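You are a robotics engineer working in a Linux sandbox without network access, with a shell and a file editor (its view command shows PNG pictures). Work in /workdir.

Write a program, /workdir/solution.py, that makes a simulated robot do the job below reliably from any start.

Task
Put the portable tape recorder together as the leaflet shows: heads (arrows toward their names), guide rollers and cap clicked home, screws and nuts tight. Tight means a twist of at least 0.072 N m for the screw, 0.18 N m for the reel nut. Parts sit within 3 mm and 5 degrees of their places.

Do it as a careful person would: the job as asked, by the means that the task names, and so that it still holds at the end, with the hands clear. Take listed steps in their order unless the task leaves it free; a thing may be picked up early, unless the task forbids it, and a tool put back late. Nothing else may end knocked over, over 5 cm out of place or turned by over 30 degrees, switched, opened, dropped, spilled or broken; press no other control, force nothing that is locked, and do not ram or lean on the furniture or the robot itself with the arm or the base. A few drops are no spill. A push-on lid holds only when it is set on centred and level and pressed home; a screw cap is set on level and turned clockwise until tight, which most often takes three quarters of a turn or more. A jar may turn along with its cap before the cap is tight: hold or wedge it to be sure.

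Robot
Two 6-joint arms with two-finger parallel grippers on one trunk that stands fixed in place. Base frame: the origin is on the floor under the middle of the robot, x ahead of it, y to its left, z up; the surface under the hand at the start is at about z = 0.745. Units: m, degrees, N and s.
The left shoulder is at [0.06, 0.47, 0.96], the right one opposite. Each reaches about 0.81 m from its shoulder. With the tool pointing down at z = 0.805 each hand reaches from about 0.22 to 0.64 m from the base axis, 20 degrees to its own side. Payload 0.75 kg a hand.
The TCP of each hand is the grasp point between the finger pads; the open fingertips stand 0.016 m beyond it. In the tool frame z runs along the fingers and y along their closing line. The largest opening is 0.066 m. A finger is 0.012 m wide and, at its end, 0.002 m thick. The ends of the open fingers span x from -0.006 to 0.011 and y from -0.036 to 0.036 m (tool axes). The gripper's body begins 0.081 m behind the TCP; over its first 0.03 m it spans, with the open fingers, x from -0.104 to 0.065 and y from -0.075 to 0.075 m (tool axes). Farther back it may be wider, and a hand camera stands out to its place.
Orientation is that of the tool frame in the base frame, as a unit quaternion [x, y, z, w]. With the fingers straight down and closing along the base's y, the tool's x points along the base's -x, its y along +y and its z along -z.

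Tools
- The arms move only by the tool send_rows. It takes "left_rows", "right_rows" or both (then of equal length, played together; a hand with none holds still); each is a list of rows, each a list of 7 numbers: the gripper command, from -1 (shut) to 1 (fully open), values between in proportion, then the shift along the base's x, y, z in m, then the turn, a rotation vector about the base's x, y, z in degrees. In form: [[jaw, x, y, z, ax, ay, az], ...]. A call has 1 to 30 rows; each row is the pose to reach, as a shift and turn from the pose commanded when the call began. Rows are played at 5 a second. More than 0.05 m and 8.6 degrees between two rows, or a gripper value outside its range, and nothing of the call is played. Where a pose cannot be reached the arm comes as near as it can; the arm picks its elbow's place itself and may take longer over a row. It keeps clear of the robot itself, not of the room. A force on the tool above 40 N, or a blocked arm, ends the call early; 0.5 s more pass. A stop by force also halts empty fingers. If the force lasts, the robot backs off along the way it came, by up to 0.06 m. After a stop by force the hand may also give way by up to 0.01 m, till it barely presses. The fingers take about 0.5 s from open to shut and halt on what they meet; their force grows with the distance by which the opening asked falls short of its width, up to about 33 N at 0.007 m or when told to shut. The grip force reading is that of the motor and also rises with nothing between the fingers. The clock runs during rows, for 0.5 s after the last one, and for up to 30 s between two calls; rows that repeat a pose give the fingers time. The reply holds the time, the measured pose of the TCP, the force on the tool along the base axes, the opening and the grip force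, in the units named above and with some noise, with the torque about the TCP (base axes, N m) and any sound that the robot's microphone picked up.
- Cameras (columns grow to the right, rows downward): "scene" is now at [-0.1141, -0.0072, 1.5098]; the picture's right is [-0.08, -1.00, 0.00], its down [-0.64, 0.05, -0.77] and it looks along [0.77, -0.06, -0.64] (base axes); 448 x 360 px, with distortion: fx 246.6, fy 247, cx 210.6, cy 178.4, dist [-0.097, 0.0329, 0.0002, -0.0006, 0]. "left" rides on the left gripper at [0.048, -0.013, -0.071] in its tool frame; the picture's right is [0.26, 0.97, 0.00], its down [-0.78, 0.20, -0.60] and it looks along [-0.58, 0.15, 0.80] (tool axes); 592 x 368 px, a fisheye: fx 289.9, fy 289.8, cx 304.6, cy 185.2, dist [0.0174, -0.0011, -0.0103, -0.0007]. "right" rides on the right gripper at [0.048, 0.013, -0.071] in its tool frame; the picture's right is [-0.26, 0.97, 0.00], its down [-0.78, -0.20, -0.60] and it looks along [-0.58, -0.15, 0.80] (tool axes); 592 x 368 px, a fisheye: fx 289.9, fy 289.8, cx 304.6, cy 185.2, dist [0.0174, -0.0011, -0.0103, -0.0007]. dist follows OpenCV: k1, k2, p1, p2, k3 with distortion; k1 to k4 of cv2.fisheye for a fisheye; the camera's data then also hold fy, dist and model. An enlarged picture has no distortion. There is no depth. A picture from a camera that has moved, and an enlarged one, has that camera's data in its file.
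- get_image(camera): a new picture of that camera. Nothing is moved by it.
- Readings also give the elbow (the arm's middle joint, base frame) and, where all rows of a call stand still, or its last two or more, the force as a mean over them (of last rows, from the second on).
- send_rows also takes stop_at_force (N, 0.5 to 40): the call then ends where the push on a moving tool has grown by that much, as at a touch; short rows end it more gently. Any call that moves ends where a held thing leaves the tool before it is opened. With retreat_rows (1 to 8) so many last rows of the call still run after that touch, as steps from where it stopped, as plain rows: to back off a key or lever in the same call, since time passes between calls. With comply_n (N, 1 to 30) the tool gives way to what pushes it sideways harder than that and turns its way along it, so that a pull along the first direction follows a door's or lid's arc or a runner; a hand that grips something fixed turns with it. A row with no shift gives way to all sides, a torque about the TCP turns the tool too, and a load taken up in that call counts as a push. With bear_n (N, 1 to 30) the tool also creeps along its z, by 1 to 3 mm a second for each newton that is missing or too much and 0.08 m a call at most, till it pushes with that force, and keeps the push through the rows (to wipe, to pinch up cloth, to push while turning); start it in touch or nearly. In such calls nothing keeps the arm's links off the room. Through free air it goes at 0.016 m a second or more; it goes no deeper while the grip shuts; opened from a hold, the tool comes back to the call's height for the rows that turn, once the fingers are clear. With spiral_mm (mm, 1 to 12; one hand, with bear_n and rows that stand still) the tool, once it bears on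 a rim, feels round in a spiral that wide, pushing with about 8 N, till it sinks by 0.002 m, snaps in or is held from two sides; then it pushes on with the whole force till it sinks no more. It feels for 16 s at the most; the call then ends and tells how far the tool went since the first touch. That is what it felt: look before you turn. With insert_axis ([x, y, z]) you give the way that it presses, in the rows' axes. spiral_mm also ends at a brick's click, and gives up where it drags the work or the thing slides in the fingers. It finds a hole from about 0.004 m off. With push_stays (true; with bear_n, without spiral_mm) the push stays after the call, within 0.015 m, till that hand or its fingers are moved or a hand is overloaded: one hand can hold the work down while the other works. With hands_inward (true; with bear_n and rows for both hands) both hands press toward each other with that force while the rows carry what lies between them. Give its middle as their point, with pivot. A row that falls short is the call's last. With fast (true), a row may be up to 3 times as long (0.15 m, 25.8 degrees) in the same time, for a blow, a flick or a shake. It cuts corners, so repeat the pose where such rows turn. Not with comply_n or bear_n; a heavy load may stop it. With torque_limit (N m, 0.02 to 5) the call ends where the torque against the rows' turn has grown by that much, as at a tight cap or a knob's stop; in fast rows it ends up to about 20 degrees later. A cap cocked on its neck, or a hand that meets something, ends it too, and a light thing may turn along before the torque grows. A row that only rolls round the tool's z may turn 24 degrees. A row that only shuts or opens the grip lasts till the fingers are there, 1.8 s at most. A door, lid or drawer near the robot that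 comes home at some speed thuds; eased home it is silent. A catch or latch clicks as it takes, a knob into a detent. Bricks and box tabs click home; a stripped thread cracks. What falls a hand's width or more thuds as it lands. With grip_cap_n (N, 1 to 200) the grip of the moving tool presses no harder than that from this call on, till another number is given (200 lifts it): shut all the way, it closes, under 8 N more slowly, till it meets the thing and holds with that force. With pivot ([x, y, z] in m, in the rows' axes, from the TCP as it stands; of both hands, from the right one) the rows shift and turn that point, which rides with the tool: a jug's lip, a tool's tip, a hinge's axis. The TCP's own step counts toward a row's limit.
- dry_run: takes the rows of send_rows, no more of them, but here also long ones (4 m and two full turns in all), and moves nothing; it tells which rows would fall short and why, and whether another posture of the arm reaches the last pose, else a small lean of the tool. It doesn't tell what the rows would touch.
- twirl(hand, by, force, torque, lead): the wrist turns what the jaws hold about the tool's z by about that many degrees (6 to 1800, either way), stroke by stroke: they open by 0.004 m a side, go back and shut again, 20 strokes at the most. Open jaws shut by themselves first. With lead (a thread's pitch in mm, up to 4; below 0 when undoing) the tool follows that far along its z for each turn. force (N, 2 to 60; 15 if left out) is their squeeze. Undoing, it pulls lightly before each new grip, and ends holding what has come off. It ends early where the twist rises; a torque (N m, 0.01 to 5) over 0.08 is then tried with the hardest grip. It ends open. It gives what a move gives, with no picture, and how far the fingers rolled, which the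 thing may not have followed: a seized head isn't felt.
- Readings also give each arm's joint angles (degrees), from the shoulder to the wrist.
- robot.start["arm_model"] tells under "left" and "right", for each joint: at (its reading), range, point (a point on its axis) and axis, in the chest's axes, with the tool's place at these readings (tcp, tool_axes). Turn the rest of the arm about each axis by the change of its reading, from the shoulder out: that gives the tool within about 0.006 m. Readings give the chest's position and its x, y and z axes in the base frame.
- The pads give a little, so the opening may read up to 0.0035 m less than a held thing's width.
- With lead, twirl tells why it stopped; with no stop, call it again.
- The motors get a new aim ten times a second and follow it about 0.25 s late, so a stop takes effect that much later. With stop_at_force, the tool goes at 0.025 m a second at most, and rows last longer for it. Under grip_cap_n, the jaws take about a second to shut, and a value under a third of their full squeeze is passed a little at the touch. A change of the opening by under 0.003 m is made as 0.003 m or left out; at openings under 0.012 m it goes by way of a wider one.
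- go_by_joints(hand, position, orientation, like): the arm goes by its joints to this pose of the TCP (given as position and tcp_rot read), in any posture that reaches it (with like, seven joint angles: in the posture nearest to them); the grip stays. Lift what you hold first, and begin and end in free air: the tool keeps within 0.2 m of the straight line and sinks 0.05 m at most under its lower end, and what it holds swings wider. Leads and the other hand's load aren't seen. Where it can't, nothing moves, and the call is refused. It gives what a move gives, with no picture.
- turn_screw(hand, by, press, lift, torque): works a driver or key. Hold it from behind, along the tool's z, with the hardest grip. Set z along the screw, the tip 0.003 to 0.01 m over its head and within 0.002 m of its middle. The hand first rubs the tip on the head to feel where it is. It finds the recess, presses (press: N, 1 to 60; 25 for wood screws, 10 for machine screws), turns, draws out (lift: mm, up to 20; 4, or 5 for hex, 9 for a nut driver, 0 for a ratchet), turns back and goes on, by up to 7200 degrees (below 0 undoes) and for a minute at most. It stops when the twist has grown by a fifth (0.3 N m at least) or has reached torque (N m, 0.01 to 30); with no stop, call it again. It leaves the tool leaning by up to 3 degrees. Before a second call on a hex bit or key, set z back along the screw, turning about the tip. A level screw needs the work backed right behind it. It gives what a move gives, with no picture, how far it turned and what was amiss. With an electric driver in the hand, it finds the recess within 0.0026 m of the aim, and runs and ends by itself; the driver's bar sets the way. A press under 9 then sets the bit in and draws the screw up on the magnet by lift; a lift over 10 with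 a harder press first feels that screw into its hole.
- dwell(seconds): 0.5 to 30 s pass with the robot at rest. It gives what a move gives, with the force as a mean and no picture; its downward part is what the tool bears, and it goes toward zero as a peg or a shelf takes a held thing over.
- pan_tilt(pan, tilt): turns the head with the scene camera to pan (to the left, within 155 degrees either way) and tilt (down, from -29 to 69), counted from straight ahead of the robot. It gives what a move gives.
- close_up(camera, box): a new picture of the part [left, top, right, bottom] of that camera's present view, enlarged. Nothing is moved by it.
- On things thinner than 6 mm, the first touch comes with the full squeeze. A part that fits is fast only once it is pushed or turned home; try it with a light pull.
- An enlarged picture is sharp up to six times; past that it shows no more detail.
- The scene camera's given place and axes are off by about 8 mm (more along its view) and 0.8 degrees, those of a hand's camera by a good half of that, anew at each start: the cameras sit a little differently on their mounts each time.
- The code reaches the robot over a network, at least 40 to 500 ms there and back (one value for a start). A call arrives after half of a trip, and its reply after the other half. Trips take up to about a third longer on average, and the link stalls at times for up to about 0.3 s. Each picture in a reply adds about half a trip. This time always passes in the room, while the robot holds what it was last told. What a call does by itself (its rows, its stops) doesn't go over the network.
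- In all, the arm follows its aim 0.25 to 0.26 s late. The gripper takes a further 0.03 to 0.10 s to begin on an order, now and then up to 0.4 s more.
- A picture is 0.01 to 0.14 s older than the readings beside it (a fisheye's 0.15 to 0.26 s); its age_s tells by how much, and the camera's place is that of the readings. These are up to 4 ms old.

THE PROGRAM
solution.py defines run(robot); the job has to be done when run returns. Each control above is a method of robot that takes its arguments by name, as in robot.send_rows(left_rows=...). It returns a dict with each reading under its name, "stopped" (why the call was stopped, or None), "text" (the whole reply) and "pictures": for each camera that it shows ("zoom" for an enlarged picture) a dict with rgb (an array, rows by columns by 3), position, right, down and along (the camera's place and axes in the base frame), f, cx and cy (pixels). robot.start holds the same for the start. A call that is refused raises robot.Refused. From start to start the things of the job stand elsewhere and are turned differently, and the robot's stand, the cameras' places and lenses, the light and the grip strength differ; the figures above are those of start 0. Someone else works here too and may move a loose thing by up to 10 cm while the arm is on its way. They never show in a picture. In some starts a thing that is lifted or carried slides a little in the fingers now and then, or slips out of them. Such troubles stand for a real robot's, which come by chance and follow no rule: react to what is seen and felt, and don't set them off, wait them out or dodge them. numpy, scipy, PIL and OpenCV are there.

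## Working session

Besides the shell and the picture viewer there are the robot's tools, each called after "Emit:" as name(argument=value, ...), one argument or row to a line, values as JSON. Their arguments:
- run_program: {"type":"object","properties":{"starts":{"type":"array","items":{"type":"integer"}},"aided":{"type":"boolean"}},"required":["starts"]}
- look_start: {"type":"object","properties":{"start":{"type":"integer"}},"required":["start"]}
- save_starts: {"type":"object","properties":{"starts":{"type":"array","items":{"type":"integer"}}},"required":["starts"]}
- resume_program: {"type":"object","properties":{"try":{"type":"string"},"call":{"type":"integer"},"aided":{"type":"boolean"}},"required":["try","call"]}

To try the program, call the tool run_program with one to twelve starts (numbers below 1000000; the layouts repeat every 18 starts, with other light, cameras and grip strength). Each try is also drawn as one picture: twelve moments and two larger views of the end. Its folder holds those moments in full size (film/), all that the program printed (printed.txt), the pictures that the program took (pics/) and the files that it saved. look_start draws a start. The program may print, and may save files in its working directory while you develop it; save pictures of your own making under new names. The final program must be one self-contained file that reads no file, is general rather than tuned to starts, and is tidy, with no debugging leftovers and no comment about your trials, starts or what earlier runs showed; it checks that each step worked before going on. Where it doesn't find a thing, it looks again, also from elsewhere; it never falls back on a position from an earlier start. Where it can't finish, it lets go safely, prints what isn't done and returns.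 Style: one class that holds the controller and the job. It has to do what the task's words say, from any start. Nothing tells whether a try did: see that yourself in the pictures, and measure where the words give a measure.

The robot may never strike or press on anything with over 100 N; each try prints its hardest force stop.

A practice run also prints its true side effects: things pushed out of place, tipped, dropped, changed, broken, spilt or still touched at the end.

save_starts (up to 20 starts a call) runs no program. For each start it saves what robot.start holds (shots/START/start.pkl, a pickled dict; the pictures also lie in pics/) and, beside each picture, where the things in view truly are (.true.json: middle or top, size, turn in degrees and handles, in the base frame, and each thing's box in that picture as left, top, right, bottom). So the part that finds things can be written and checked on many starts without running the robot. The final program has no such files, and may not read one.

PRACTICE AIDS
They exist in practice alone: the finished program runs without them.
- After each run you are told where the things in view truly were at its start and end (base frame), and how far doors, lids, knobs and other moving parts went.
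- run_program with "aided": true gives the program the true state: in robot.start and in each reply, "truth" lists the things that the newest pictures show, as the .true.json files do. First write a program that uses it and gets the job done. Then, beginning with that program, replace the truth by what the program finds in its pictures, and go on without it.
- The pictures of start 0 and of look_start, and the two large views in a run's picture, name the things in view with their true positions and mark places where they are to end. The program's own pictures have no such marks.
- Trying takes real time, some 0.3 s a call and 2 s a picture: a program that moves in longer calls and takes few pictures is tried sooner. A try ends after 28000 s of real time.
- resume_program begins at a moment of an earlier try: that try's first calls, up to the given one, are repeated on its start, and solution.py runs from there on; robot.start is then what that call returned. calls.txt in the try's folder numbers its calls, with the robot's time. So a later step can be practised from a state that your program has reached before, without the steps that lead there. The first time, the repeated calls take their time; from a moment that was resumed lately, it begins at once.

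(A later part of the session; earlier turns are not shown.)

```bash
cd /workdir/dev; cat src/b_shapes.py; cat exp10.py; cat calls.py
```

```text
# ---------------------------------------------------------------- shapes
# A shape is a list of pieces. A piece has edges to look for (rows of two ends, the normals of the two faces that meet
# there, and whether the edge is sharp), or it is a convex lump that hides things, or a painted patch.

def piece(points, edges=np.zeros((0, 13)), planes=None, paint=None, facing=None):
    return [SimpleNamespace(points=points, edges=edges, planes=planes, paint=paint, facing=facing)]


def disc(radius, x=0, y=0, corners=24):
    angle = np.arange(corners) * 2 * np.pi / corners
    return np.c_[x + radius * np.cos(angle), y + radius * np.sin(angle)]


def oblong(x0, x1, y0, y1):
    return np.array([[x0, y0], [x1, y0], [x1, y1], [x0, y1]], float)


def level(outline, z):
    return np.c_[outline, np.full(len(outline), float(z))] * MM


def lump(points, paint=None):
    return piece(points, planes=np.unique(ConvexHull(points).equations.round(6), axis=0), paint=paint)


def core(radius, z0, z1, paint=None, x=0, y=0):
    """The inside of a turned body: it hides and is painted, but has no edges of its own."""
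    ring = disc(radius - 0.1, x, y, 32 if radius > 20 else 16)
    return lump(np.vstack([level(ring, z0), level(ring, z1)]), paint)


def mark(outline, z, paint=None):
    """A closed line on a face that looks up."""
    ring = level(outline, z)
    up = np.tile((0., 0., 1.), (len(ring), 1))
    return piece(ring, np.c_[ring, np.roll(ring, -1, 0), up, up, up[:, 2]], paint=paint, facing=up[0])


def loft(low, high, paint=None, rims=(True, True), creases=True):
    """The convex body between two level rings of corners that run anticlockwise."""
    next_low, next_high, one = np.roll(low, -1, 0), np.roll(high, -1, 0), np.ones((len(low), 1))
    side = unit(np.cross(next_low - low, high - low))
    before = np.roll(side, 1, 0)
    edges = [np.c_[low, high, side, before, creases & ((side * before).sum(1) < 0.8)]]
    if rims[0]:
        edges.append(np.c_[low, next_low, side, one * (0, 0, -1), one * creases])
    if rims[1]:
        edges.append(np.c_[high, next_high, side, one * (0, 0, 1), one * creases])
    body = lump(np.vstack([low, high]), paint)
    body[0].edges = np.vstack(edges)
    return body


def prism(outline, z0, z1, paint=None, **options):
    return loft(level(outline, z0), level(outline, z1), paint, **options)


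def lathe(profile, x=0, y=0):
    """The edges of a turned surface. Its profile (radius, z) has the material on its left; its ends are not edges."""
    profile = np.array(profile, float)
    corners = int(np.clip(12 * np.sqrt(profile[:, 0].max()), 20, 96))
    angle, one = (np.arange(corners) + 0.5) * 2 * np.pi / corners, np.ones((corners, 1))
    steps = unit(np.diff(profile, axis=0))
    faces = [np.c_[dz * np.cos(angle), dz * np.sin(angle), -dr * one] for dr, dz in steps]
    rings = [level(disc(radius, x, y, corners), z) for radius, z in profile]
    edges = [np.c_[rings[i], np.roll(rings[i], -1, 0), faces[i - 1], faces[i], one] for i in range(1, len(steps))]
    edges += [np.c_[rings[i], rings[i + 1], faces[i], np.roll(faces[i], 1, 0), 0 * one]
              for i in range(len(steps)) if steps[i, 1] > 0.1]
    return piece(np.vstack(rings), np.vstack(edges))


def placed(shape, pose):
    axes, moved = pose[:3, :3], []
    for old in shape:
        edges, planes = old.edges, old.planes
        edges = np.c_[carry(pose, edges[:, :3]), carry(pose, edges[:, 3:6]),
                      edges[:, 6:9] @ axes.T, edges[:, 9:12] @ axes.T, edges[:, 12]]
        if planes is not None:
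            normals = planes[:, :3] @ axes.T
            planes = np.c_[normals, planes[:, 3] - normals @ pose[:3, 3]]
        moved += piece(carry(pose, old.points), edges, planes, old.paint, None if old.facing is None else axes @ old.facing)
    return moved


def lumps(shape):
    return [each for each in shape if each.planes is not None]


def corners_of(shape):
    return np.vstack([each.points for each in lumps(shape)])


def barrel(radius, z0, z1):
    return [(0, z0), (radius - 0.8, z0), (radius, z0 + 0.8), (radius, z1 - 0.8), (radius - 0.8, z1)]


def bore(radius, top):
    return [(radius + 0.8, top), (radius, top - 0.8), (radius, top - 5)]


def pin(radius, z0, z1, x, y):
    return (lathe([(radius, z0), (radius, z1 - 1), (radius - 1, z1), (0, z1)], x, y)
            + core(radius, z0, z1 - 0.9, None, x, y))


def head_shape(paint):
    half = np.array([(1.5, -8.8), (4, -8.5), (6.4, -7.6), (8.3, -6), (9, -3.3), (9, 8.8)])
    plan = np.r_[half, half[::-1] * (-1, 1)]
    body = prism(plan, 0.5, 18.4, paint) + mark(0.94 * plan, 19) + prism(oblong(-2, 2, -9.2, -8), 5.5, 13.5)
    peg = lathe([(0, -7.8), (2, -7.8), (4, -5.9), (3.8, 0)]) + core(3.87, -6.2, 0, "white") + core(2, -7.7, -6, "white")
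    return body + peg + mark([(0, -7.1), (5.2, 2), (-5.2, 2)], 19.2, "red")


def cover_shape():
    holes = mark(disc(3.15, -64), 34) + mark(disc(3.15, 64), 34)
    walls = prism(oblong(-75, -72, -16.5, 16.5), 0, 34, "dark") + prism(oblong(72, 75, -16.5, 16.5), 0, 34, "dark")
    for wall in walls:
        wall.edges = wall.edges[np.minimum(wall.edges[:, 2], wall.edges[:, 5]) < 30 * MM]
    top = prism(oblong(-75, 75, -16.5, 16.5), 31, 34, "slate", rims=(False, True))
    back = prism(oblong(-75, 75, 14, 16.5), 0, 31, "dark", rims=(True, False))
    return top + walls + back + holes


def reel_shape():
    shape = lathe([(9, 11)] + bore(4.3, 11)) + core(63.5, 9.8, 10.1, "steel") + core(22, 0.1, 10)
    for z in (1.3, 11):
        shape += lathe([(55, z - 1.3), (63.5, z - 1.3), (63.5, z), (55, z)])
    outer, inner = np.radians(np.linspace(15.75, 104.25, 12)), np.radians(np.linspace(91.5, 28.5, 8))
    window = mark(np.r_[np.c_[np.cos(outer), np.sin(outer)] * 55, np.c_[np.cos(inner), np.sin(inner)] * 21.2], 11, "gap")
    return shape + [each for angle in (0, 120, 240) for each in placed(window, turn("z", angle))]


def guide_shape():
    profile = barrel(12.5, 0, 18)
    profile[3:3] = [(12.5, 2.1), (10.4, 2.8), (10.4, 15.2), (12.5, 15.9)]
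    return (lathe(profile + bore(3.2, 18))
            + core(12.5, 0.9, 2, "white") + core(10.4, 1, 17, "white") + core(12.5, 16, 17.1, "white"))


def screw_shape():
    return (lathe([(0, 0), (1.65, 0), (2.5, 0.85), (2.5, 15), (4.5, 15), (4.5, 19.5), (4, 20), (0, 20)])
            + core(2.5, 0.3, 15, "steel") + core(4.5, 15, 19.6, "steel"))


def pinch_roller_shape():
    return (lathe(barrel(14, 2, 14) + [(8.3, 14), (7.5, 13.2)]) + lathe(barrel(7.5, 13, 16)[2:] + bore(3.3, 16))
            + core(14, 2.5, 13.3, "dark") + core(7.5, 0, 15.1) + mark(disc(7.5), 15.2, "gold") + mark(disc(3.3), 15.2, "dark"))


def recorder_shape():
    """In the recorder's frame: the middle of the deck, x to the right and y to the back."""
    shape = mark(oblong(-148, 148, -103, 103), 0, "deck")
    shape += lump(np.vstack([level(oblong(-150, 150, -105, 105), z) for z in (-69.5, -2.5)]
                            + [level(oblong(-148, 148, -103, 103), 0)]), "dark")
    shape += lump(np.vstack([level(oblong(-50, 115, -117, -105), z) for z in (-46, -22)]))
    shape += prism(oblong(-89, 53, -73, -47), 0, 8, "dark")
    for side in (-1, 1):
        shape += lathe([(3.9, 0), (3.9, 23.5), (0, 23.5)], 72 * side, 42) + core(3.9, 0, 23.4, None, 72 * side, 42)
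        shape += pin(2.6, 23.5, 36.5, 72 * side, 42) + pin(2.92, 0, 17.3, 126 * side, -50)
        shape += mark(disc(2.87, 140.4 * side, 95), 0) + mark(disc(2.87, 140.4 * side, -95), 0)
    shape += pin(2.92, 0, 22, 85, -57) + pin(2.92, 0, 24, 85, -81)
    for x in (-52, -18, 16):
        shape += mark(disc(4.07, x, -60), 8)
    for x in (-82, 46):
        shape += lathe([(6.5, 8), (6.5, 30.7), (0, 30.7)], x, -60) + core(6.5, 8, 30.6, None, x, -60)
        shape += mark(disc(2.45, x, -60), 30.7)
    shape += lump(np.vstack([level(oblong(-70, 34, -93, -81), z) for z in (-1, 0.05)]))
    for x0, x1 in ((-69, -35), (-35, -1.4), (-1.4, 33)):
        shape += mark(oblong(x0, x1, -91.6, -82.1), 0)
    return shape


def finger_rings(gap, side, z, margin=0.0, shutting=0):
    """A finger's cross-section (mm) at a height z of the tool frame; its tip is at z = 16."""
    back = 16 - z
    inner, outer = max(gap - shutting, 0) / 2 + 0.094 * back - margin, gap / 2 + 1.57 + 0.443 * back + margin
    return oblong(-2.08 - 0.358 * back - margin, 7.9 + 0.19 * back + margin, *sorted((side * inner, side * outer)))


def fingers_shape(gap, length=38, margin=0.0):
    return [each for side in (-1, 1) for each in loft(
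        level(finger_rings(gap, side, 16 - length, margin), 16 - length),
        level(finger_rings(gap, side, 16, margin), 16 + margin), rims=(False, True), creases=False)]


def hand_points(gap):
    """Points all over the hand in the tool frame, as it shuts by 10 mm: those near the fingertips, and the rest."""
    def rim(ring, z, count):
        return np.vstack([level(np.linspace(a, b, count, endpoint=False), z) for a, b in zip(ring, np.roll(ring, -1, 0))])

    tips = [rim(finger_rings(gap, side, z, shutting=10), z, 2 + (z < 10)) for side in (-1, 1) for z in (16, 12, 8, 3, -3, -10)]
    rest = [rim(finger_rings(gap, side, z, shutting=10), z, 3) for side in (-1, 1) for z in (-20, -32, -44, -56)]
    rest += [rim(oblong(-20, 20, -75, 75), z, 8) for z in (-81, -100)]
    rest += [rim(oblong(46, 65, -22, 22), z, 3) for z in (-73, -92)]
    rest += [rim(oblong(x - 10, x, -22, 22), z, 3) for x, z in ((-95, -96), (-75, -104), (-55, -113), (-104, -117))]
    rest += [rim(oblong(-32, 32, -32, 32), z, 2) for z in (-130, -170, -210)]
    return np.vstack(tips), np.vstack(rest)


# ---------------------------------------------------------------- parts
# A part's frame lies on its axis, with z up as it is fitted. The fingers take it across `width` at the height `grip`
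# and may reach `room` past that. It leads with its end at `lead`, and is the same after a turn by `period`.

def kind(shape, width=0, grip=0, room=6, bite=9, period=10, lead=0, rests=((0, 0),), perches=(), usual=1, sides=(0,),
         offset=0, scale=None):
    corners = corners_of(shape)
    middle = np.array([0, 0, (corners[:, 2].min() + corners[:, 2].max()) / 2])

    def lying(tilt, side):
        pose = turn("y", tilt) @ turn("z", side) @ frame(origin=-middle)
        return frame(origin=(0, 0, -carry(pose, corners)[:, 2].min())) @ pose

    radius = np.linalg.norm(corners - middle, axis=1).max()
    holds = np.array([turn("z", side) @ shift(0, offset, grip) @ turn("z", flip) for side in sides for flip in (0, 180)])
    return SimpleNamespace(shape=shape, width=width, room=room, bite=bite, period=period, lead=lead, holds=holds,
                           rests=[lying(*each) for each in rests], perches=[lying(*each) for each in perches], usual=usual,
                           middle=middle, radius=radius, scale=scale or radius / MM)


UPRIGHT, LYING, INVERTED = (0, 0), (90, 0), (180, 0)
HEAD = dict(width=18, grip=8.5, room=7, bite=2, period=360, lead=-8, rests=(LYING, (90, 180), (90, -90), INVERTED),
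            perches=((90, 90), (116, 0), (116, 180)), usual=2, sides=(0, 90))
KINDS = {
    "erase head": kind(head_shape("dark"), **HEAD),
    "record head": kind(head_shape("silver"), **HEAD),
    "playback head": kind(head_shape("gold"), **HEAD),
    "head cover": kind(cover_shape(), 33, 32, period=360, scale=35),
    "screw": kind(screw_shape(), 9, 17.5, 3.3, rests=((81, 0),), perches=(INVERTED,), scale=7),
    "capstan sleeve": kind(lathe(barrel(7, 0, 20) + bore(3.3, 20)) + core(7, 0.5, 19.1, "gold")
                           + mark(disc(3.3), 19.2, "dark"), 14, 14, perches=(LYING,)),
    "pinch roller": kind(pinch_roller_shape(), 28, 11, 4, perches=(LYING,)),
    "roller cap": kind(lathe(barrel(9, 0, 12) + [(0, 12)]) + core(9, 0.5, 11.3, "blue"), 18, 8, perches=(LYING, INVERTED)),
    "guide roller": kind(guide_shape(), 25, 14, 7, perches=(LYING,)),
    "reel table": kind(lathe(barrel(27, 0, 14) + bore(4.3, 14)) + core(27, 0.5, 13.1, "dark"), 54, 9, 7),
    "empty reel": kind(reel_shape(), 8.5, 9, 7, period=120, sides=(-30, -50, -10), offset=59.25),
    "reel nut": kind(lathe([(0, 5), (13.1, 5), (13.1, 15)] + bore(3.3, 15)) + core(13.1, 5, 14.8, "red")
                     + core(7, 0, 5, "red"), 26.5, 10.5, 7, perches=(LYING, INVERTED)),
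}
CLUTTER = {
    "block": kind(prism(oblong(-100, 100, -18, 18), 0, 10, "gold"), period=180, scale=35),
    "screwdriver": kind(placed(lathe([(3, -115), (3, -10), (12, -10), (16, 50), (15, 85), (0, 90)]) + core(3, -115, -10, "steel")
                               + core(14, -10, 15, "red") + core(16, 15, 75, "dark") + core(15, 75, 90, "red"), turn("y", 90)),
                        period=360, scale=30),
}
THINGS = {**KINDS, **CLUTTER}
RECORDER = kind(recorder_shape(), period=360, scale=120)
DECK_TOP = lump(np.vstack([level(oblong(-x, x, -y, y), z) for x, y, z in ((148, 80, 0), (125, 103, 0), (99, 99, -1))]))
PIN_PAIRS = [(72, 42, 16), (126, -50, 13)]


def seat(name, x, y, z, mouth, rest=0, task="set", pitch=0, through=None):
    """A part's place in the recorder's frame, the height at which it meets its pin or hole, and how far above its
    place it stops until it is pressed or screwed home."""
    return SimpleNamespace(name=name, pose=shift(x, y, z), clear=mouth - z - KINDS[name].lead, rest=rest, task=task, pitch=pitch,
                           through=through)


LEAFLET = [
    [seat(name, x, -60, 8, 8, 6.5, "click") for name, x in (("erase head", -52), ("record head", -18), ("playback head", 16))],
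    [seat("head cover", -18, -60, 0, 31)],
    [seat("screw", x, -60, 19, 34, 5, "screw", 0.8, "head cover") for x in (-82, 46)],
    [seat("capstan sleeve", 85, -57, 0, 22), seat("pinch roller", 85, -81, 0, 24), seat("roller cap", 85, -81, 16, 24, 4, "click")],
    [seat("guide roller", x, -50, 0, 17.3, 5, "click") for x in (-126, 126)],
    [seat("reel table", x, 42, 0, 36.5) for x in (-72, 72)],
    [seat("empty reel", x, 42, 14, 36.5) for x in (-72, 72)],
    [seat("reel nut", x, 42, 25, 36.5, 5.5, "screw", 1) for x in (-72, 72)],
]
SEATS = [each for step in LEAFLET for each in step]
from harness import *
def tighten(self, thing):
    seat, (lowest, limit) = thing.seat, (0.9, (0.075,0.1)[START%2]) if thing.name == "screw" else (0, (0.19,0.24)[START%2])
    stroke = self.plan_stroke(thing, shift(z=lowest + 0.7) @ self.recorder() @ seat.pose, np.where(TURNS < 0, 200 / abs(TURNS + 0.01), np.inf))
    hand, angles = stroke.hand, np.linspace(0, stroke.by, 2 * int(-stroke.by / 16) + 3)
    def tool(angle, up=0):
        return shift(z=up + max(lowest - self.height_of(thing), 0)) @ self.upright(thing) @ turn("z", angle) @ stroke.grasp
    self.clasp(thing, stroke)
    advance, left, went, stops = -stroke.by / 360 * seat.pitch, seat.rest + 2, 0, 0
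    for count in itertools.count(1):
        left = min(left, self.height_of(thing) + 2.5)
        thing.pose[2, 3] -= np.clip(self.height_of(thing), 0, advance) * MM
        stopped = self.follow(hand, [tool(angle) for angle in angles[1:]], 0, pushes=2, torque_limit=limit)
        turned = np.degrees(np.linalg.norm(apart(tool(0), self.tool(hand))[3:]));turned = -stroke.by if not stopped else turned
        say('    TQ',limit,'turned',round(turned),'of',-stroke.by,'went',went,'gap',self.gap(hand),'h',self.height_of(thing),(stopped or '')[:100])
        if self.holds(hand, thing):
            went += turned/360*seat.pitch
            left -= advance*(1 if went>seat.rest-.3 else turned/-stroke.by)
        else: left -= advance/3
        stops += bool(stopped) and went>seat.rest-.8
        if left < 0 or stops>3 or count * advance > seat.rest + 5:
            break
        self.glide(hand, [tool(angle, 5) for angle in angles[::-2] if -angle<turned+8] + [tool(0, 3)] * 2, thing.kind.width + 12, fast=True)
        if count % 4 == 0:
            self.inspect(hand, thing)
        self.creep(hand, tool(0), 1, 3)
    self.unclasp(hand, thing)
main.Assembler.tighten=tighten
_slide=main.Assembler.slide
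REP={}
def again(s,hand,seat,goal):
    r=_slide(s,hand,seat,goal)
    if seat.through:
        say('SLID',r)
        while r and REP.setdefault(id(seat),0)<1 and START%18 not in(4,10,14):
            REP[id(seat)]+=1;s.lift(hand,seat.clear+5-s.height_above(hand,goal));s.offer(hand,seat,goal);r=_slide(s,hand,seat,goal);say('SLID',r)
    return r
main.Assembler.slide=again
def job(s):
    LIMIT.update(time=900,mishaps=4);L=START%18
    only([0,3,4] if L==14 else [11,13,15] if L in(0,13) else [12,14,16] if L==17 else [3,4,5])
    s.run()
run=guarded(job)
from dbg import *
C=pickle.load(open('/workdir/runs/'+sys.argv[1]+'/calls.pkl','rb'));a,b=map(float,sys.argv[2:4])
for c in C:
    if a<=c['t']<=b:
        h=c['hand'];print('%.0f'%c['t'],c['caller'][0][:6],c['n'],'q',np.degrees(c['q']).round(1),'lag',np.degrees(c['aim']-c['q']).round(1),'p',(tool_at(h,c['q'])[:3,3]*1e3).round(1),np.round(c['F']),c['stopped'] or '')
```

```bash
cd /workdir/runs; ls | grep ^030; grep -v '##' 030_start169/log.txt | cut -c1-220 | sed -n 1,200p | grep -n -i -E 'screw|SLID|Mishap|left the|slide|offer' | head -70
```

```text
030_start162
030_start164
030_start166
030_start169
030_start170
030_start172
030_start173
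030_start174
030_start175
030_start176
030_start178
030_start179
23:    82   things 0.74 block:1.51 emeel:1.37 emeel:1.35 reble:1.43 reble:1.33 scver:1.12 hever:1.12 guler:1.29 piler:1.28 renut:1.28 rocap:1.31 screw:1.29 renut:1.27 screw:1.23 reead:1.21 eread:1.18 caeve:1.17 guler:1.16 p
42:   146   held 0.94 grip at [ 2.  -0.1  9.4] slid [ 0.9 -0.1 -1.5] [0.6 0.2 0.5] gap 32.7
46:   157   held 0.91 grip at [ 2.2 -0.1  9.4] slid [ 0.15 -0.03 -0.01] [ 0.  -0.1 -0. ] gap 32.7
51:   171     slide 3 push 0 [-0.1 -1.3 22.4] 0.2 F [-6. -6. -0.]
52:   172     slide 3 push 0 [-1.5  1.6 21. ] 0.7 F [2. 2. 2.]
53:   173     slide 3 push 6 [-0.2 -1.6 13.9] 0.4 F [-3. -2.  1.]
54:   174     slide 3 push 0 [-1.   2.5 11.7] 0.4 F [2. 2. 0.]
55:   176     slide 3 push 0 [-0.3  0.3  9.2] 0.2 F [-6. -6. -1.]
56:   177     slide 3 push 0 [-1.1  1.2  5.3] 0.3 F [-0.  0. -0.]
57:   178     slide 3 push 0 [-1.4  1.7  4.8] 0.5 F [1. 2. 0.]
58:   180     slide 3 push 10 [-1.7  0.6  1.1] 0.3 F [ 5.  5. 12.]
59:   181     slide 3 push 0 [-1.6  0.4  1.3] 0.3 F [-6. -4.  2.]
60:   182     slide 3 push 15 [-1.8  0.5  1.2] 0.3 F [ 3.  3. 16.]
61:   183     slide 3 push 0 [-1.7  0.5  1.2] 0.5 F [1. 1. 4.]
68:   187 ===== screw 4 insert
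70:   187 TAKE screw left lean -60 cost 2.31 rise 0.0 last True end [458.8  30.4 832.9] -70 0 tilts 21 60 cpu 49.79
72:   199   rest screw True 0.77 0.5 moved [3.1 0.9 0.1] at [458.6 188.5 748.6] tilt 81.0
80:   220   held 0.60 grip at [ 3.   0.2 13.7] slid [-0.09  0.21 -0.04] [-0.4 -0.7 -0.3] gap 7.8
85:   226   held 0.59 grip at [ 2.9  0.2 13.7] slid [-0.02  0.04 -0.01] [ 0.  -0.1  0.1] gap 7.8
93:   252     slide 3 push 0 [ 0.2 -0.2  5.8] 0.6 F [ 0. -1.  2.]
94:   252 SLID True
96:   255   held 0.59 grip at [ 2.9  0.2 13.9] slid [-0.05 -0.01  0.24] [0.8 0.1 1.3] gap 7.8
101:   259   held 0.58 grip at [ 2.9  0.2 14. ] slid [-0.01 -0.02  0.01] [ 0.1 -0.3  0.2] gap 7.8
109:   278     slide 3 push 0 [0.2 0.6 7.9] 0.3 F [-0.  2.  3.]
110:   280     slide 3 push 0 [-0.2 -0.2  4.9] 0.4 F [-4.  3.  4.]
111:   280 SLID True
116:   286   MEASURE screw True 0.78 [-0.1  0.2  3.1] yaw 0.22 tilt 1.32 truth []
117:   286 ===== screw 5 insert
119:   286 TAKE screw right lean 50 cost 1.64 rise 0.0 last True end [458.6 -97.  832.9] 130 0 tilts 31 50 cpu 54.17
121:   300   rest screw True 0.74 0.55 moved [-1.7  1.8  0.3] at [ 417.5 -256.4  749.2] tilt 81.0
129:   325   held 0.69 grip at [ 0.8  0.  15.5] slid [-0.12  0.01  0.96] [ 0.2  3.4 -0.4] gap 7.6
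134:   328   held 0.78 grip at [ 0.7  0.  15.6] slid [-0.09 -0.    0.12] [ 0.1  0.2 -0.1] gap 7.6
142:   338     slide 3 push 0 [-1.2  1.3 16. ] 0.7 F [ 6. -0.  8.]
143:   338 SLID False
145:   341   held 0.72 grip at [ 0.5  0.  16.1] slid [-0.26  0.02  0.57] [ 0.2  0.9 -0.3] gap 7.6
150:   345   held 0.79 grip at [ 0.4  0.  16.2] slid [-0.03 -0.01  0.07] [-0.   0.1  0. ] gap 7.6
158:   364   !! stopped in row 3 (right hand): the held thing left the tool; the commanded pose is now the measured one ['follow', 'g', 'slide', 'again', 'insert']
159:   364     slide 3 push 0 [-0.3 -0.1  4.4] 0.7 F [ 2.  0. -0.]
160:   364 SLID True
162:   367 MISHAP screw: the screw is not between the fingers
163:   367    in ['run', 'advance', 'insert', 'again', 'offer', 'sight_both', 'sight_held', 'check_grip']
167:   377   MEASURE screw False 0.35 [0. 0. 5.] yaw -140.0 tilt 0.0 truth []
170:   381   things 0.74 block:1.51 emeel:1.37 emeel:1.35 reble:1.42 reble:1.33 scver:1.19 guler:1.28 piler:1.28 renut:1.28 renut:1.28 rocap:1.30 reead:1.22 eread:1.20 caeve:1.17 guler:1.16 plead:1.10 screw:1.02
171:   381   things 0.81 screw:1.28
173:   381 ===== screw 5 insert
176:   417   rest screw True 0.59 0.77 moved [ 9.6 10.5  5.8] at [563.6  16.  824.1] tilt 179.99
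178:   422   rest screw False 0.57 0.07 moved [ -6.4 -15.3   0. ] at [557.2   0.7 824.1] tilt 180.0
179:   422 MISHAP screw: the screw is not where it was
185:   429   things 0.81 screw:1.27
187:   429 ===== screw 5 insert
190:   462   rest screw True 0.59 0.59 moved [ 9.7 11.2  5.6] at [563.4  16.7 824.1] tilt 179.99
192:   466   rest screw False 0.57 0.08 moved [ -5.8 -16.8   0.1] at [557.6  -0.  824.2] tilt 180.0
193:   466 MISHAP screw: the screw is not where it was
198:   473   things 0.74 block:1.51 emeel:1.36 emeel:1.35 reble:1.43 reble:1.32 scver:1.18 guler:1.29 piler:1.30 renut:1.28 renut:1.27 rocap:1.29 reead:1.22 eread:1.19 caeve:1.18 guler:1.16 plead:1.10 screw:1.02
199:   473   things 0.81 screw:1.28
```

```bash
cd /workdir/dev; cat harness.py; cat t_screws2.py; cat pics.py zoom.py
```

```text
"""dev only: logging wrappers round the program"""
import os,traceback,builtins,resource
from dbg import *
START=int(os.getcwd().split('start')[-1]) if 'start' in os.getcwd() else -1
F=open('log.txt','w') if START>=0 else sys.stdout
CALLS=[];N=[0];A=[None];FITS=[];VIEW=[None];LIMIT=dict(time=9e9,mishaps=99);MIS=[];TRUTH=[[]]
class Enough(Exception): pass
def say(*a):
    t=A[0].reply.get('time_s',0) if A[0] else 0
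    print('%6.0f'%t,*[round(float(x),2) if isinstance(x,(float,np.floating)) else x.round(1) if isinstance(x,np.ndarray) and abs(x).max()>1 else x for x in a],file=F,flush=True)
def mmdeg(s): return (np.array(s)*[1e3,1e3,1e3,57.3,57.3,57.3]).round(1)
def save(im,tag):
    N[0]+=1;n=f'v{N[0]:03d}_{tag}.jpg'.replace(' ','_');cv2.imwrite(n,im[...,::-1],[1,85]);return n
def wrap(name,before=None,after=None,cls=None):
    cls=cls or main.Assembler;f=getattr(cls,name)
    def g(*a,**k):
        c=before(*a,**k) if before else None
        r=f(*a,**k)
        if after: after(c,r,*a,**k)
        return r
    setattr(cls,name,g)
def flush():
    v=VIEW[0]
    if v is not None: save(v.im,getattr(v,'hand','head'));VIEW[0]=None
def keep(v,s,**k):
    pickle.dump(dict(jpg=cv2.imencode('.jpg',v.rgb[...,::-1],[1,98,cv2.IMWRITE_JPEG_SAMPLING_FACTOR,cv2.IMWRITE_JPEG_SAMPLING_FACTOR_444])[1],f=v.f,cx=v.centre[0],cy=v.centre[1],pose=v.pose,mats=s.mats,truth=TRUTH[0],things=[(t.name,t.pose,t.seat and SEATS_ID[id(t.seat)]+1,t is s.held,t.done) for t in s.things],**k),open('v%03d.pkl'%(N[0]+1),'wb'))
SEATS_ID={id(x):i for i,x in enumerate(SEATS)}
def _look(c,v,s,*a,**k):
    flush();v.im=(np.sqrt(v.rgb/255)*255).astype(np.uint8);VIEW[0]=v;say('look',v.hand,'-> v%03d'%(N[0]+1));del FITS[:]
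    keep(v,s,tool=s.tool(v.hand),gap=s.gap(v.hand),rec=s.recorder())
def _over(c,v,s):
    flush();v.im=(np.sqrt(v.rgb/255)*255).astype(np.uint8);say('overview',v.size,'-> v%03d'%(N[0]+1));keep(v,s,err=s.head_error);N[0]+=1;v.n=N[0]
def _spot(c,r,s,v): say('  spot',FITS[-1][0].score,r[:3,3]*1e3,yaw_of(r));draw(v,RECORDER.shape,r,v.im)
def _list(c,r,s,v,first):
    for t in s.things:
        draw(v,t.kind.shape,s.pose_of(t),v.im,(0,255,0) if t.seat else (255,0,0));cv2.putText(v.im,t.name[:6],tuple(np.int32(pixels(v,s.pose_of(t)[:3,3])+(15,-15)).tolist()),0,.6,(255,255,0),2)
    cv2.imwrite('v%03d_head.jpg'%v.n,v.im[...,::-1]);cv2.imwrite('v%03d_floor.png'%v.n,np.uint8(np.dstack([(s.reliefs()[0]-TABLE).clip(0,.08)*3000,(s.floor>TABLE+MM)*128,s.bare*90]))[::-2,::-2])
    say('SURVEY',len(s.things),'rec',s.recorder()[:3,3]*1e3,yaw_of(s.recorder()),'err',np.degrees(s.errors[0:6]),np.degrees(s.errors[12:18]),mmdeg(s.errors[30:]),'cpu',time.process_time(),'MB',resource.getrusage(0).ru_maxrss//1000)
def _things(c,r,v,wanted,height,*a): say('  things',height,' '.join(f'{n[:2]+n[-3:]}:{f.merit:.2f}' for n,f in r))
_fit=main.fit
def fit_(view,shape,guess,cov,keep=4):
    t=time.process_time();r=_fit(view,shape,guess,cov,keep);FITS.append((r,mmdeg(apart(guess,r.pose)),time.process_time()-t));return r
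main.fit=fit_
def _n(*a,**k): return len(FITS)
def _obs(c,r,s,view,shape,predict,least):
    f,d,t=max(FITS[c:],key=lambda f:f[0].score);say('  rec' if len(shape)>5 else '  fingers',r,' '.join('%.2f'%f[0].score for f in FITS[c:]),f.points,d)
    draw(view,shape,view.pose@predict(s.errors),VIEW[0].im,(255,0,0) if r else (255,0,255),9)
_sr=main.Assembler.sight_resting
def sight_resting(s,view,thing):
    c,n=thing.pose.copy(),len(FITS)
    try: r=_sr(s,view,thing);return r
    except Mishap: r='NO';raise
    finally:
        fs=[f[0] for f in FITS[n:] if hasattr(f[0],'colour')];f=min(fs,key=lambda f:np.linalg.norm(f.pose[:3,3]-thing.pose[:3,3])) if r!='NO' else max(fs,key=lambda f:f.colour+.8*f.score)
        say('  rest',thing.name,r,f.colour,f.score,'moved',(carry(f.pose,thing.kind.middle)-carry(c,thing.kind.middle))*1e3,'at',carry(f.pose,thing.kind.middle)*1e3,'tilt',tilt_of(f.pose));draw(view,thing.kind.shape,f.pose,view.im,(0,255,0),9)
def _held0(s,view,*a): return s.held.pose.copy(),len(FITS)
def _held(c,r,s,view,*a):
    h=s.held;g=h.kind.holds[0][:3,3];c,n=c
    say('  held',' '.join('%.2f'%f[0].score for f in FITS[n:]),'grip at',carry(h.pose,g)*1e3,'slid',(carry(h.pose,g)-carry(c,g))*1e3,np.degrees(rotvec(h.pose[:3,:3]@c[:3,:3].T)).round(1),'gap',s.gap(view.hand));draw(view,h.kind.shape,s.tool(view.hand)@h.pose,view.im,(0,255,0),9)
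def _send0(s,hand,*a,**k):
    if s.reply['time_s']>LIMIT['time']: raise Enough
    return s.arms[hand].aim.copy(),s.joints(hand)
def _send(c,r,s,hand,aims,*a,**k):
    CALLS.append(dict(hand=hand,aim0=c[0],q0=c[1],aim=aims[-1] if len(aims) else c[0],n=len(aims),q=s.joints(hand),lead=s.arms[hand].rising.copy(),F=s.reply[hand+'_ft_force'],M=s.reply[hand+'_moment'],t=s.reply['time_s'],w=s.gap(hand),stopped=r,caller=[sys._getframe(i).f_code.co_name for i in range(2,7)]))
    if r: say('  !!',r[:130],CALLS[-1]['caller'])
def _settle0(s,*a,**k): return len(CALLS)
def _settle(c,r,s,hand,goal,within,*a,**k): say('  settle',len(CALLS)-c,'calls, miss',s.tip_miss(hand,goal).round(1),'of',within,'Fz',s.reply[hand+'_ft_force'][2])
def _take0(s,thing,leg): say('TAKE',thing.name,leg.hand,'lean',leg.lean,'cost',leg.cost,'rise',leg.rise,'last',leg.last,'end',leg.end[:3,3]*1e3,round(yaw_of(leg.end)),round(tilt_of(leg.end)),'tilts',round(180-tilt_of(leg.start@leg.hold@leaning(0,leg.lean))),round(180-tilt_of(leg.end@leg.hold@leaning(0,leg.lean))),'cpu',time.process_time())
def _grip0(s,hand,gap):
    if gap==0 and VIEW[0] is not None and len(FITS)==1 and not hasattr(FITS[0][0],'colour') and s.leg: say('  second',FITS[0][0].score,FITS[0][1]);draw(VIEW[0],THINGS[s.leg.name].shape,FITS[0][0].pose,VIEW[0].im,(0,255,0),9)
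def _grip(c,r,s,hand,gap,**k): say('  grip',gap,'->',s.gap(hand),s.reply[hand+'_gripper_force'])
CUR=[None]
def off(s,hand):
    P=inv(s.recorder())@s.tool(hand)@(s.held.pose if s.held else FINGERTIPS);return (P[:3,3]-CUR[0].pose[:3,3])*1e3,round(float(tilt_of(P)),1)
def _follow(c,r,s,hand,tools,gap=None,pushes=0,**k):
    who=sys._getframe(2).f_code.co_name
    if who in('slide','press','press_in','swing','set_home'): say('   ',who,len(tools),'push',round(float(np.max(pushes))),*off(s,hand),'F',np.round(s.reply[hand+'_ft_force']))
    if who=='tighten':
        t=s.tool(hand);say('    wind %.3f %.3f'%(s.twist_on(hand,CUR[0]),np.dot(s.reply[hand+'_moment'],-t[:3,2])),'lag',np.degrees(s.arms[hand].aim-s.joints(hand)).round(2),'gap',s.gap(hand),'h',s.height_of(s.thing_on(CUR[0])),'F',np.round(s.reply[hand+'_ft_force']))
def _creep0(s,hand,goal,*a): return len(CALLS),s.tip_miss(hand,goal).round(1)
def _creep(c,r,s,hand,goal,*a):
    if sys._getframe(2).f_code.co_name!='settle': say('    creep',r,len(CALLS)-c[0],*c[1],'|',*off(s,hand),'F',np.round(s.reply[hand+'_ft_force']))
def _measure(c,r,s,view,t):
    f=min(FITS[c:],key=lambda f:np.linalg.norm(f[0].pose-s.pose_of(t)))[0] if r else max(FITS[c:],key=lambda f:f[0].score)[0];rec=[x for x in TRUTH[0] if 'tape' in x['name']]
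    near=[x for x in TRUTH[0] if x['name']==t.name and np.linalg.norm(np.array(x['centre'])-(s.recorder()@t.seat.pose)[:3,3])<.05]
    say('  MEASURE',t.name,r,f.score,((t.pose-t.seat.pose)[:3,3]*1e3).round(1),'yaw',yaw_of(t.pose),'tilt',tilt_of(t.pose),'truth',[(round((x['centre'][2]-TABLE-DECK-t.seat.pose[2,3]-t.kind.middle[2])*1e3,1),float(wrapped(x['yaw']-rec[0]['yaw'])) if rec else None,x.get('tilt')) for x in near])
    draw(view,t.kind.shape,f.pose,view.im,(0,255,0) if r else (255,0,255),9)
def _adv0(s,seat): CUR[0]=seat;say('=====',seat.name,SEATS_ID[id(seat)],'finish' if s.thing_on(seat) else 'insert');dump(s)
def _stroke(c,r,s,t,pose,pen): say('STROKE',r.hand,r.by,'cost',r.cost,'tilt',180-tilt_of(pose@r.grasp))
def tell(*a):
    say('MISHAP' if sys.exc_info()[0] else 'PRINT',*a);builtins.print(*a)
    if sys.exc_info()[0]:
        say('   in',[f.name for f in traceback.extract_tb(sys.exc_info()[2]) if f.name!='g'] if sys.exc_info()[0] is Mishap else traceback.format_exc());MIS.append(a[0].split(':')[0])
        if MIS.count(MIS[-1])>=LIMIT['mishaps']: raise Enough
def _side(c,r,view,pose): say('  SIDE',r,'was',round(yaw_of(pose)),'truth',[x['yaw'] for x in TRUTH[0] if x['name']=='head cover'])
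def _play0(s,paths,**k): return {h:s.tool(h) for h in paths}
def _play(c,r,s,paths,**k):
    if len(paths)>1: say('TOW',r,*[x for h in paths for x in(h,((s.tool(h)-c[h])[:3,3]*1e3).round(1),'of',((paths[h][-1]-paths[h][0])[:3,3]*1e3).round(),np.round(s.reply[h+'_ft_force']),s.gap(h))])
def _berth(c,r,s): say('BERTH',*((None,) if r is None else (r[:3,3]*1e3,yaw_of(r))))
def install():
    wrap('play',_play0,_play);wrap('berth',None,_berth)
    wrap('closed_side',None,_side,main)
    main.Assembler.sight_resting=sight_resting;main.print=tell;wrap('find_things',None,_things,main)
    for n,b,a in (('look',None,_look),('overview',None,_over),('spot_recorder',None,_spot),('list_things',None,_list),('observe',_n,_obs),('sight_held',_held0,_held),('send',_send0,_send),('settle',_settle0,_settle),('take',_take0,None),('grip',_grip0,_grip),('follow',None,_follow),('creep',_creep0,_creep),('measure',_n,_measure),('advance',_adv0,None),('plan_stroke',None,_stroke)): wrap(n,b,a)
class Counting:
    def __init__(s,robot): s.r=robot;s.n=0;s.start=robot.start;s.Refused=getattr(robot,'Refused',KeyError)
    def __getattr__(s,name):
        f=getattr(s.r,name)
        def g(**k):
            try: r=f(**k)
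            except s.Refused as e: say('  REFUSED',name,str(e)[:200]);raise
            s.n+=1
            if r.get('truth') and r.get('pictures'): TRUTH[0]=r['truth']
            if name in('send_rows','go_by_joints'):
                extra=[l[:170] for l in r.get('text','').split('\n') if l and not l.startswith(('time_s','left_','right_','chest','head pan','left joints allow','right joints allow','stopped in','stops so far','truth'))]
                if extra: say('  ##',s.n,extra)
            return r
        return g
def dump(s):
    d={k:v for k,v in s.__dict__.items() if k not in('robot','floor','bare','reply','things','held','offered')};d['bare']=cv2.imencode('.png',np.uint8(s.bare))[1];d['floor']=cv2.imencode('.png',np.uint8(((s.floor-TABLE)*1e3).round().clip(0,255)))[1]
    d['things']=[dict(t.__dict__,kind=None,seat=t.seat and SEATS_ID[id(t.seat)]+1) for t in s.things]
    pickle.dump(d,open('state%04d.pkl'%s.robot.n,'wb'));say('state at call',s.robot.n)
def restore(s,path):
    d=pickle.load(open(path,'rb'));s.__dict__.update(d);s.bare=cv2.imdecode(d['bare'],0)>0;s.floor=np.float32(cv2.imdecode(d['floor'],0)*MM+TABLE);s.held=s.offered=None
    if hasattr(s,'robot'): s.robot.n=int(path[-8:-4])
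    s.things=[SimpleNamespace(**dict(t,kind=THINGS[t['name']],seat=t['seat'] and SEATS[t['seat']-1])) for t in d['things']]
def guarded(job):
    def run(robot):
        install();robot=Counting(robot);s=A[0]=main.Assembler(robot)
        try: job(s)
        except Enough: say('ENOUGH')
        except Exception: say('CRASH',traceback.format_exc())
        flush();pickle.dump(CALLS,open('calls.pkl','wb'));say('END',sum(t.done for t in s.things),'done; mishaps',len(MIS),'cpu',time.process_time(),'MB',resource.getrusage(0).ru_maxrss//1000)
    return run
def only(indices): main.LEAFLET=[x for x in ([s for s in step if SEATS_ID[id(s)] in indices] for step in LEAFLET) if x]
import glob,re,sys
for f in sorted(glob.glob('/workdir/runs/%s*/log.txt'%sys.argv[1])):
    L=[l.rstrip() for l in open(f) if '##' not in l]+['0 ===== x'];on=False
    for l in L:
        if '=====' in l:
            if on and out: print(f.split('/')[-2][9:],tag,lean,*out)
            on=bool(re.search(r'screw \d insert',l));out=[];tag=l.split()[-2];cov='';lean=''
        elif on:
            if 'TAKE' in l: lean=l.split()[3][0]+l.split()[5]
            if 'MEASURE head cover' in l: cov=','.join(re.search(r'\[(.*?)\]',l)[1].split()[:2])+' y'+l.split('yaw')[1].split()[0][:4]
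            m=re.search(r'(creep|slide \d+|swing).*?\[([^\]]*)\] ([\d.]+) F \[(.*)\]',l)
            if m:
                if cov: out.append('\n    cov '+cov);cov=''
                out.append({'c':'c','s':'O' if '17' in m[1] else 'w' if 'sw' in m[1] else 's'}[m[1][0]]+'('+','.join('%.1f'%float(x) for x in m[2].split())+'|%d)'%float(m[4].split()[2]))
            m=re.search(r'MEASURE screw (\w+) ([\d.]+)',l)
            if m: out.append(m[1][0]+m[2])
            if 'SLID' in l: out.append(l.split()[-1])
            if 'MISHAP' in l: out.append('MISHAP')
from dbg import *
R='/workdir/runs/'+sys.argv[1]+'/'
ims=[]
for n in sys.argv[2:]:
    f=glob.glob(R+'v%03d_*.jpg'%int(n))[0];im=cv2.imread(f)[...,::-1].copy();cv2.putText(im,n,(10,30),0,1,(255,255,0),2);ims.append(im)
sheet(ims,3,size=(592,592))
from dbg import *
ims=[]
for a in sys.argv[2:]:
    n,x,y,r=map(int,a.split(','));v=view_of(sys.argv[1]+'/v%03d'%n);im=(np.sqrt(v.rgb/255)*255).astype(np.uint8)
    im=cv2.resize(cv2.getRectSubPix(im,(2*r,2*r),(x,y)),(500,500),interpolation=cv2.INTER_CUBIC);cv2.putText(im,str(n),(10,30),0,1,(255,255,0),2);ims.append(im)
sheet(ims,3)
```

```bash
cd /workdir/runs; sed -n '/screw 5 insert/,/MISHAP/p' 030_start169/log.txt | head -60 | cut -c1-200; echo; grep -v '##' 030_start173/log.txt | sed -n '/screw 4 insert/,$p' | cut -c1-200 | head -90
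```

```text
   286 ===== screw 5 insert
   286 state at call 209
   286 TAKE screw right lean 50 cost 1.64 rise 0.0 last True end [458.6 -97.  832.9] 130 0 tilts 31 50 cpu 54.17
   300 look right -> v021
   300   rest screw True 0.74 0.55 moved [-1.7  1.8  0.3] at [ 417.5 -256.4  749.2] tilt 81.0
   303   settle 2 calls, miss [0.9 1.  0.1] of 1.5 Fz 1.4
   304 look right -> v022
   315   settle 13 calls, miss [ 0.4  1.3 -0.1] of 0.6 Fz 1.1
   317   settle 2 calls, miss [0.1 0.6 0.3] of 0.6 Fz 1.7
   317   second 0.52 [ 0.3  0.2  0.5  0.4  0.  -0.1]
   318   grip 0 -> 7.6 33.3
   325 look right -> v023
   325   held 0.69 grip at [ 0.8  0.  15.5] slid [-0.12  0.01  0.96] [ 0.2  3.4 -0.4] gap 7.6
   325   rec True 0.92 46 [-0.2 -0.4  0.1  0.1  0.2  0.3]
   325   MEASURE head cover True 0.79 [ 0.7 -0.   0.4] yaw -0.19 tilt 0.2 truth []
   328   settle 2 calls, miss [ 0.4  0.2 -0.2] of 1 Fz 0.9
   328 look right -> v024
   328   held 0.78 grip at [ 0.7  0.  15.6] slid [-0.09 -0.    0.12] [ 0.1  0.2 -0.1] gap 7.6
   328   rec True 0.74 66 [ 0.6 -0.   0.9  0.6 -0.1 -0. ]
   328   MEASURE head cover True 0.75 [0.1 0.2 0.2] yaw -0.2 tilt 0.32 truth []
   333   settle 5 calls, miss [ 0.1 -0.  -0.6] of 0.5 Fz 0.0
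   335     creep True 2 0.1 -0.0 2.7 | [-0.1  0.1 15.9] 0.9 F [-6. -3.  1.]
   337     creep True 2 -0.1 0.3 2.7 | [-0.1  0.1 15.7] 1.0 F [-8. -4.  6.]
   337     creep True 0 0.1 0.1 2.5 | [-0.1  0.1 15.7] 1.0 F [-8. -4.  6.]
   337     creep True 0 0.1 0.1 5.2 | [-0.1  0.1 15.7] 1.0 F [-8. -4.  6.]
   338     slide 3 push 0 [-1.2  1.3 16. ] 0.7 F [ 6. -0.  8.]
   338 SLID False
   341 look right -> v025
   341   held 0.72 grip at [ 0.5  0.  16.1] slid [-0.26  0.02  0.57] [ 0.2  0.9 -0.3] gap 7.6
   341   rec True 0.97 39 [-0.1  0.1  0.   0.   0.   0. ]
   341   MEASURE head cover True 0.81 [-1.2 -0.4  0.4] yaw -0.14 tilt 1.79 truth []
   344   settle 2 calls, miss [-0.3  0.5  0.4] of 1 Fz 1.2
   345 look right -> v026
   345   held 0.79 grip at [ 0.4  0.  16.2] slid [-0.03 -0.01  0.07] [-0.   0.1  0. ] gap 7.6
   345   rec True 0.79 60 [ 0.3 -0.2  0.2  0.2 -0.1  0. ]
   345   MEASURE head cover True 0.76 [-1.2 -0.6  0.2] yaw -0.14 tilt 1.99 truth []
   347   settle 2 calls, miss [ 0.2 -0.3 -0.9] of 0.5 Fz 1.1
   351     creep False 4 0.2 -0.3 2.4 | [-0.3  0.2 13.2] 0.4 F [-2. -0.  1.]
   355     creep False 4 -0.1 -0.5 0.0 | [-0.4 -0.8 12.8] 0.4 F [-6. -3.  0.]
   358     creep False 4 -0.8 0.4 -0.4 | [-0.4 -0.5 12.8] 0.3 F [-5. -3.  1.]
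   361     creep False 4 -0.5 0.4 2.3 | [-0.3  0.6 12.3] 0.6 F [-6. -4.  3.]
   364   !! stopped in row 3 (right hand): the held thing left the tool; the commanded pose is now the measured one ['follow', 'g', 'slide', 'again', 'insert']
   364     slide 3 push 0 [-0.3 -0.1  4.4] 0.7 F [ 2.  0. -0.]
   364 SLID True
   367 look right -> v027
   367 MISHAP screw: the screw is not between the fingers
   381 ===== screw 5 insert
   381 state at call 303
   417 look left -> v030
   417   rest screw True 0.59 0.77 moved [ 9.6 10.5  5.8] at [563.6  16.  824.1] tilt 179.99
   422 look left -> v031
   422   rest screw False 0.57 0.07 moved [ -6.4 -15.3   0. ] at [557.2   0.7 824.1] tilt 180.0
   422 MISHAP screw: the screw is not where it was
   429 ===== screw 5 insert
   429 state at call 324
   462 look left -> v033
   462   rest screw True 0.59 0.59 moved [ 9.7 11.2  5.6] at [563.4  16.7 824.1] tilt 179.99
   466 look left -> v034
   466   rest screw False 0.57 0.08 moved [ -5.8 -16.8   0.1] at [557.6  -0.  824.2] tilt 180.0
   466 MISHAP screw: the screw is not where it was

   189 ===== screw 4 insert
   189 state at call 93
   189 TAKE screw left lean 45 cost 1.0 rise 0.0 last True end [455.6  81.3 833.3] 39 0 tilts 36 45 cpu 59.02
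   194 look left -> v015
   194   rest screw True 0.82 0.67 moved [-1.  -0.9 -0.3] at [423.  264.7 748.6] tilt 81.01
   198   settle 2 calls, miss [-0.5 -0.6  0.3] of 1.5 Fz 1.2
   198 look left -> v016
   207   settle 10 calls, miss [-0.4  0.1 -0.3] of 0.6 Fz -3.3
   214   settle 8 calls, miss [ 0.  -0.4  0.9] of 0.6 Fz 9.2
   214   second 0.51 [ 0.2  0.2  0.2  0.4  0.2 -0.1]
   215   grip 0 -> 7.8 33.3
   221 look left -> v017
   221   held 0.58 grip at [ 0.5  0.1 14.5] slid [-0.11  0.11 -0.44] [ 0.3  5.3 -0.4] gap 7.8
   221   rec True 0.79 320 [-0.6  0.3  0.7 -0.7  0.   0.3]
   221   MEASURE head cover True 0.88 [-1.   0.3 -0.3] yaw -0.28 tilt 0.09 truth []
   224   settle 2 calls, miss [ 0.4  0.6 -0.7] of 1 Fz 0.4
   224 look left -> v018
   224   held 0.61 grip at [ 0.4  0.2 14.4] slid [-0.09  0.07 -0.08] [-0.   0.1  0. ] gap 7.8
   224   rec True 0.71 314 [-0.2  0.3  0.3 -0.2 -0.   0.1]
   224   MEASURE head cover True 0.85 [-0.9  0.3 -0.7] yaw -0.16 tilt 0.22 truth []
   228   settle 4 calls, miss [0.3 0.4 0. ] of 0.5 Fz 1.4
   231     creep False 4 0.3 0.4 3.3 | [-0.8 -1.8 13.1] 0.5 F [-1.  2. -1.]
   234     creep True 3 -2.2 0.3 -0.1 | [-0.8  0.1 12.4] 0.9 F [-4.  8.  1.]
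   236     creep True 3 0.1 0.8 -0.8 | [ 0.1 -0.4 12.8] 0.5 F [-3.  7.  0.]
   238     creep True 2 -0.4 -0.1 2.3 | [ 0.3 -0.2 10.3] 0.7 F [-4.  8. -0.]
   240   !! stopped in row 3 (left hand): the held thing left the tool; the commanded pose is now the measured one ['follow', 'g', 'slide', 'again', 'insert']
   240     slide 3 push 0 [-1.7  0.8  4.3] 0.3 F [-3.  6. -0.]
   240 SLID True
   244 look left -> v019
   244 MISHAP screw: the screw is not between the fingers
   244    in ['run', 'advance', 'insert', 'again', 'offer', 'sight_both', 'sight_held', 'check_grip']
   245   grip 10.0 -> 9.9 0.0
   254 look left -> v020
   254   rec True 0.82 224 [ 0.3 -0.5  0.1  0.1 -0.2  0. ]
   254   MEASURE screw False 0.19 [0. 0. 5.] yaw 130.0 tilt 0.0 truth []
   258 overview [1922  691] -> v021
   258   spot 0.7 [516.3   0.9 811.3] -91.14
   258   things 0.74 block:1.40 emeel:1.40 emeel:1.38 reble:1.45 reble:1.25 scver:1.22 piler:1.29 renut:1.32 rocap:1.32 screw:1.29 plead:1.27 guler:1.27 renut:1.26 reead:1.26 guler:1.23 caeve:1.17 scr
   258   things 0.81 screw:1.30 eread:0.88
   258 SURVEY 19 rec [514.   -3.3 814.3] -91.24 err [ 0.   0.1 -0.3 -0.5  0.4 -3.5] [-1.4 -0.3  0.1  3.4  1.3 -1. ] [ 4.4  0.5 -0.2 -0.  -0.1 -0.1] cpu 94.8 MB 336
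   258 ===== screw 4 insert
   258 state at call 167
   258 TAKE screw left lean -40 cost 1.32 rise 0.0 last True end [455.7  80.  833.2] 39 0 tilts 41 40 cpu 95.86
   299 look left -> v022
   299   rest screw True 0.86 0.66 moved [-1.1 -1.5 -0.2] at [429.3 391.4 748.7] tilt 81.06
   302   settle 2 calls, miss [0.1 0.1 0.5] of 1.5 Fz 1.5
   303 look left -> v023
   304   settle 1 calls, miss [-0.3 -0.4  0.7] of 0.6 Fz 2.2
   306   settle 2 calls, miss [-0.3 -0.4  0.3] of 0.6 Fz 3.7
   306   second 0.73 [-0.2  0.1 -1.   0.9 -0.1 -0.1]
   307   grip 0 -> 7.8 33.1
   313 look left -> v024
   313   held 0.79 grip at [ 5.7  0.5 13.9] slid [-0.32  0.53  0.24] [ 0.5 -0.9  1.6] gap 7.8
   313   rec True 0.82 165 [ 0.7 -0.5  0.7  0.3 -0.2 -0.1]
   313   MEASURE head cover True 0.9 [-0.  -1.3  0.1] yaw -0.58 tilt 0.21 truth []
   316   settle 2 calls, miss [-0.1  0.7 -1. ] of 1 Fz 1.3
   316 look left -> v025
   316   held 0.86 grip at [ 5.7  0.6 14. ] slid [-0.05  0.03  0.14] [ 0.4 -0.   0.3] gap 7.8
   316   rec True 0.88 179 [ 0.1  0.  -0.3 -0.   0.   0.1]
   316   MEASURE head cover True 0.9 [ 0.  -1.5  0.2] yaw -0.76 tilt 0.2 truth []
   320   settle 4 calls, miss [-0.2  0.2 -0.9] of 0.5 Fz 0.5
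   324     creep False 4 -0.2 0.2 2.4 | [-0.9 -1.2 14.1] 0.6 F [-3.  6.  1.]
   325     creep True 2 -0.6 0.9 0.9 | [ 0.2 -0.6 13. ] 0.4 F [-2.  6.  0.]
   329     creep False 4 -0.6 -0.2 -0.2 | [ 0.1  0.9 14.7] 0.9 F [-3.  5.  0.]
   332     creep False 4 0.9 -0.1 4.2 | [-0.5  0.1  9. ] 1.1 F [ 2. -1. -0.]
   333     slide 3 push 0 [1.1 0.9 5.7] 0.2 F [-1.  1.  2.]
   333 SLID True
   336     swing 8 push 4 [1.3 0.1 5.1] 0.2 F [ 2. -5. -1.]
   337   grip 18 -> 17.7 0.1
   340 look left -> v026
   340   rec True 0.84 94 [-0.4 -0.3 -0.8 -0.1  0.3  0. ]
   340   MEASURE screw True 0.76 [-0.   0.   4.6] yaw 0.15 tilt 0.27 truth []
   340 ===== screw 5 insert
   340 state at call 212
   356 look right -> v027
   356   rest screw True 0.69 0.64 moved [ 6.4 19.1  5.8] at [556.  -71.6 824.1] tilt 179.99
   361 look right -> v028
   361   rest screw True 0.7 0.42 moved [-0.9 -9.2 -5.7] at [555.1 -80.8 818.4] tilt 81.0
   361 MISHAP screw: there is no way to bring the screw to its place
   361    in ['run', 'advance', 'insert', 'fetch']
   363   grip 66 -> 66.0 0.1
   369 overview [1922  691] -> v029
   369   spot 0.7 [516.3   0.9 811.4] -91.14
   369   things 0.74 block:1.40 emeel:1.39 emeel:1.38 reble:1.45 reble:1.25 scver:1.21 piler:1.30 renut:1.32 renut:1.27 rocap:1.31 plead:1.28 reead:1.27 guler:1.26 guler:1.25 caeve:1.16 eread:1.03 scr
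   369   things 0.81 screw:1.26 eread:0.90
   369 SURVEY 19 rec [513.8  -3.2 814.4] -91.22 err [ 0.1  0.1 -0.3 -0.5  0.5 -3.5] [-1.4 -0.3  0.1  3.4  1.3 -1. ] [ 4.3  0.3 -0.1 -0.  -0.  -0.1] cpu 133.38 MB 344
   369 ===== screw 5 insert
   369 state at call 236
   369 TAKE screw right lean -50 cost 1.19 rise 0.0 last True end [452.8 -47.9 833.4] 19 0 tilts 31 50 cpu 133.57
   408 look right -> v030
```

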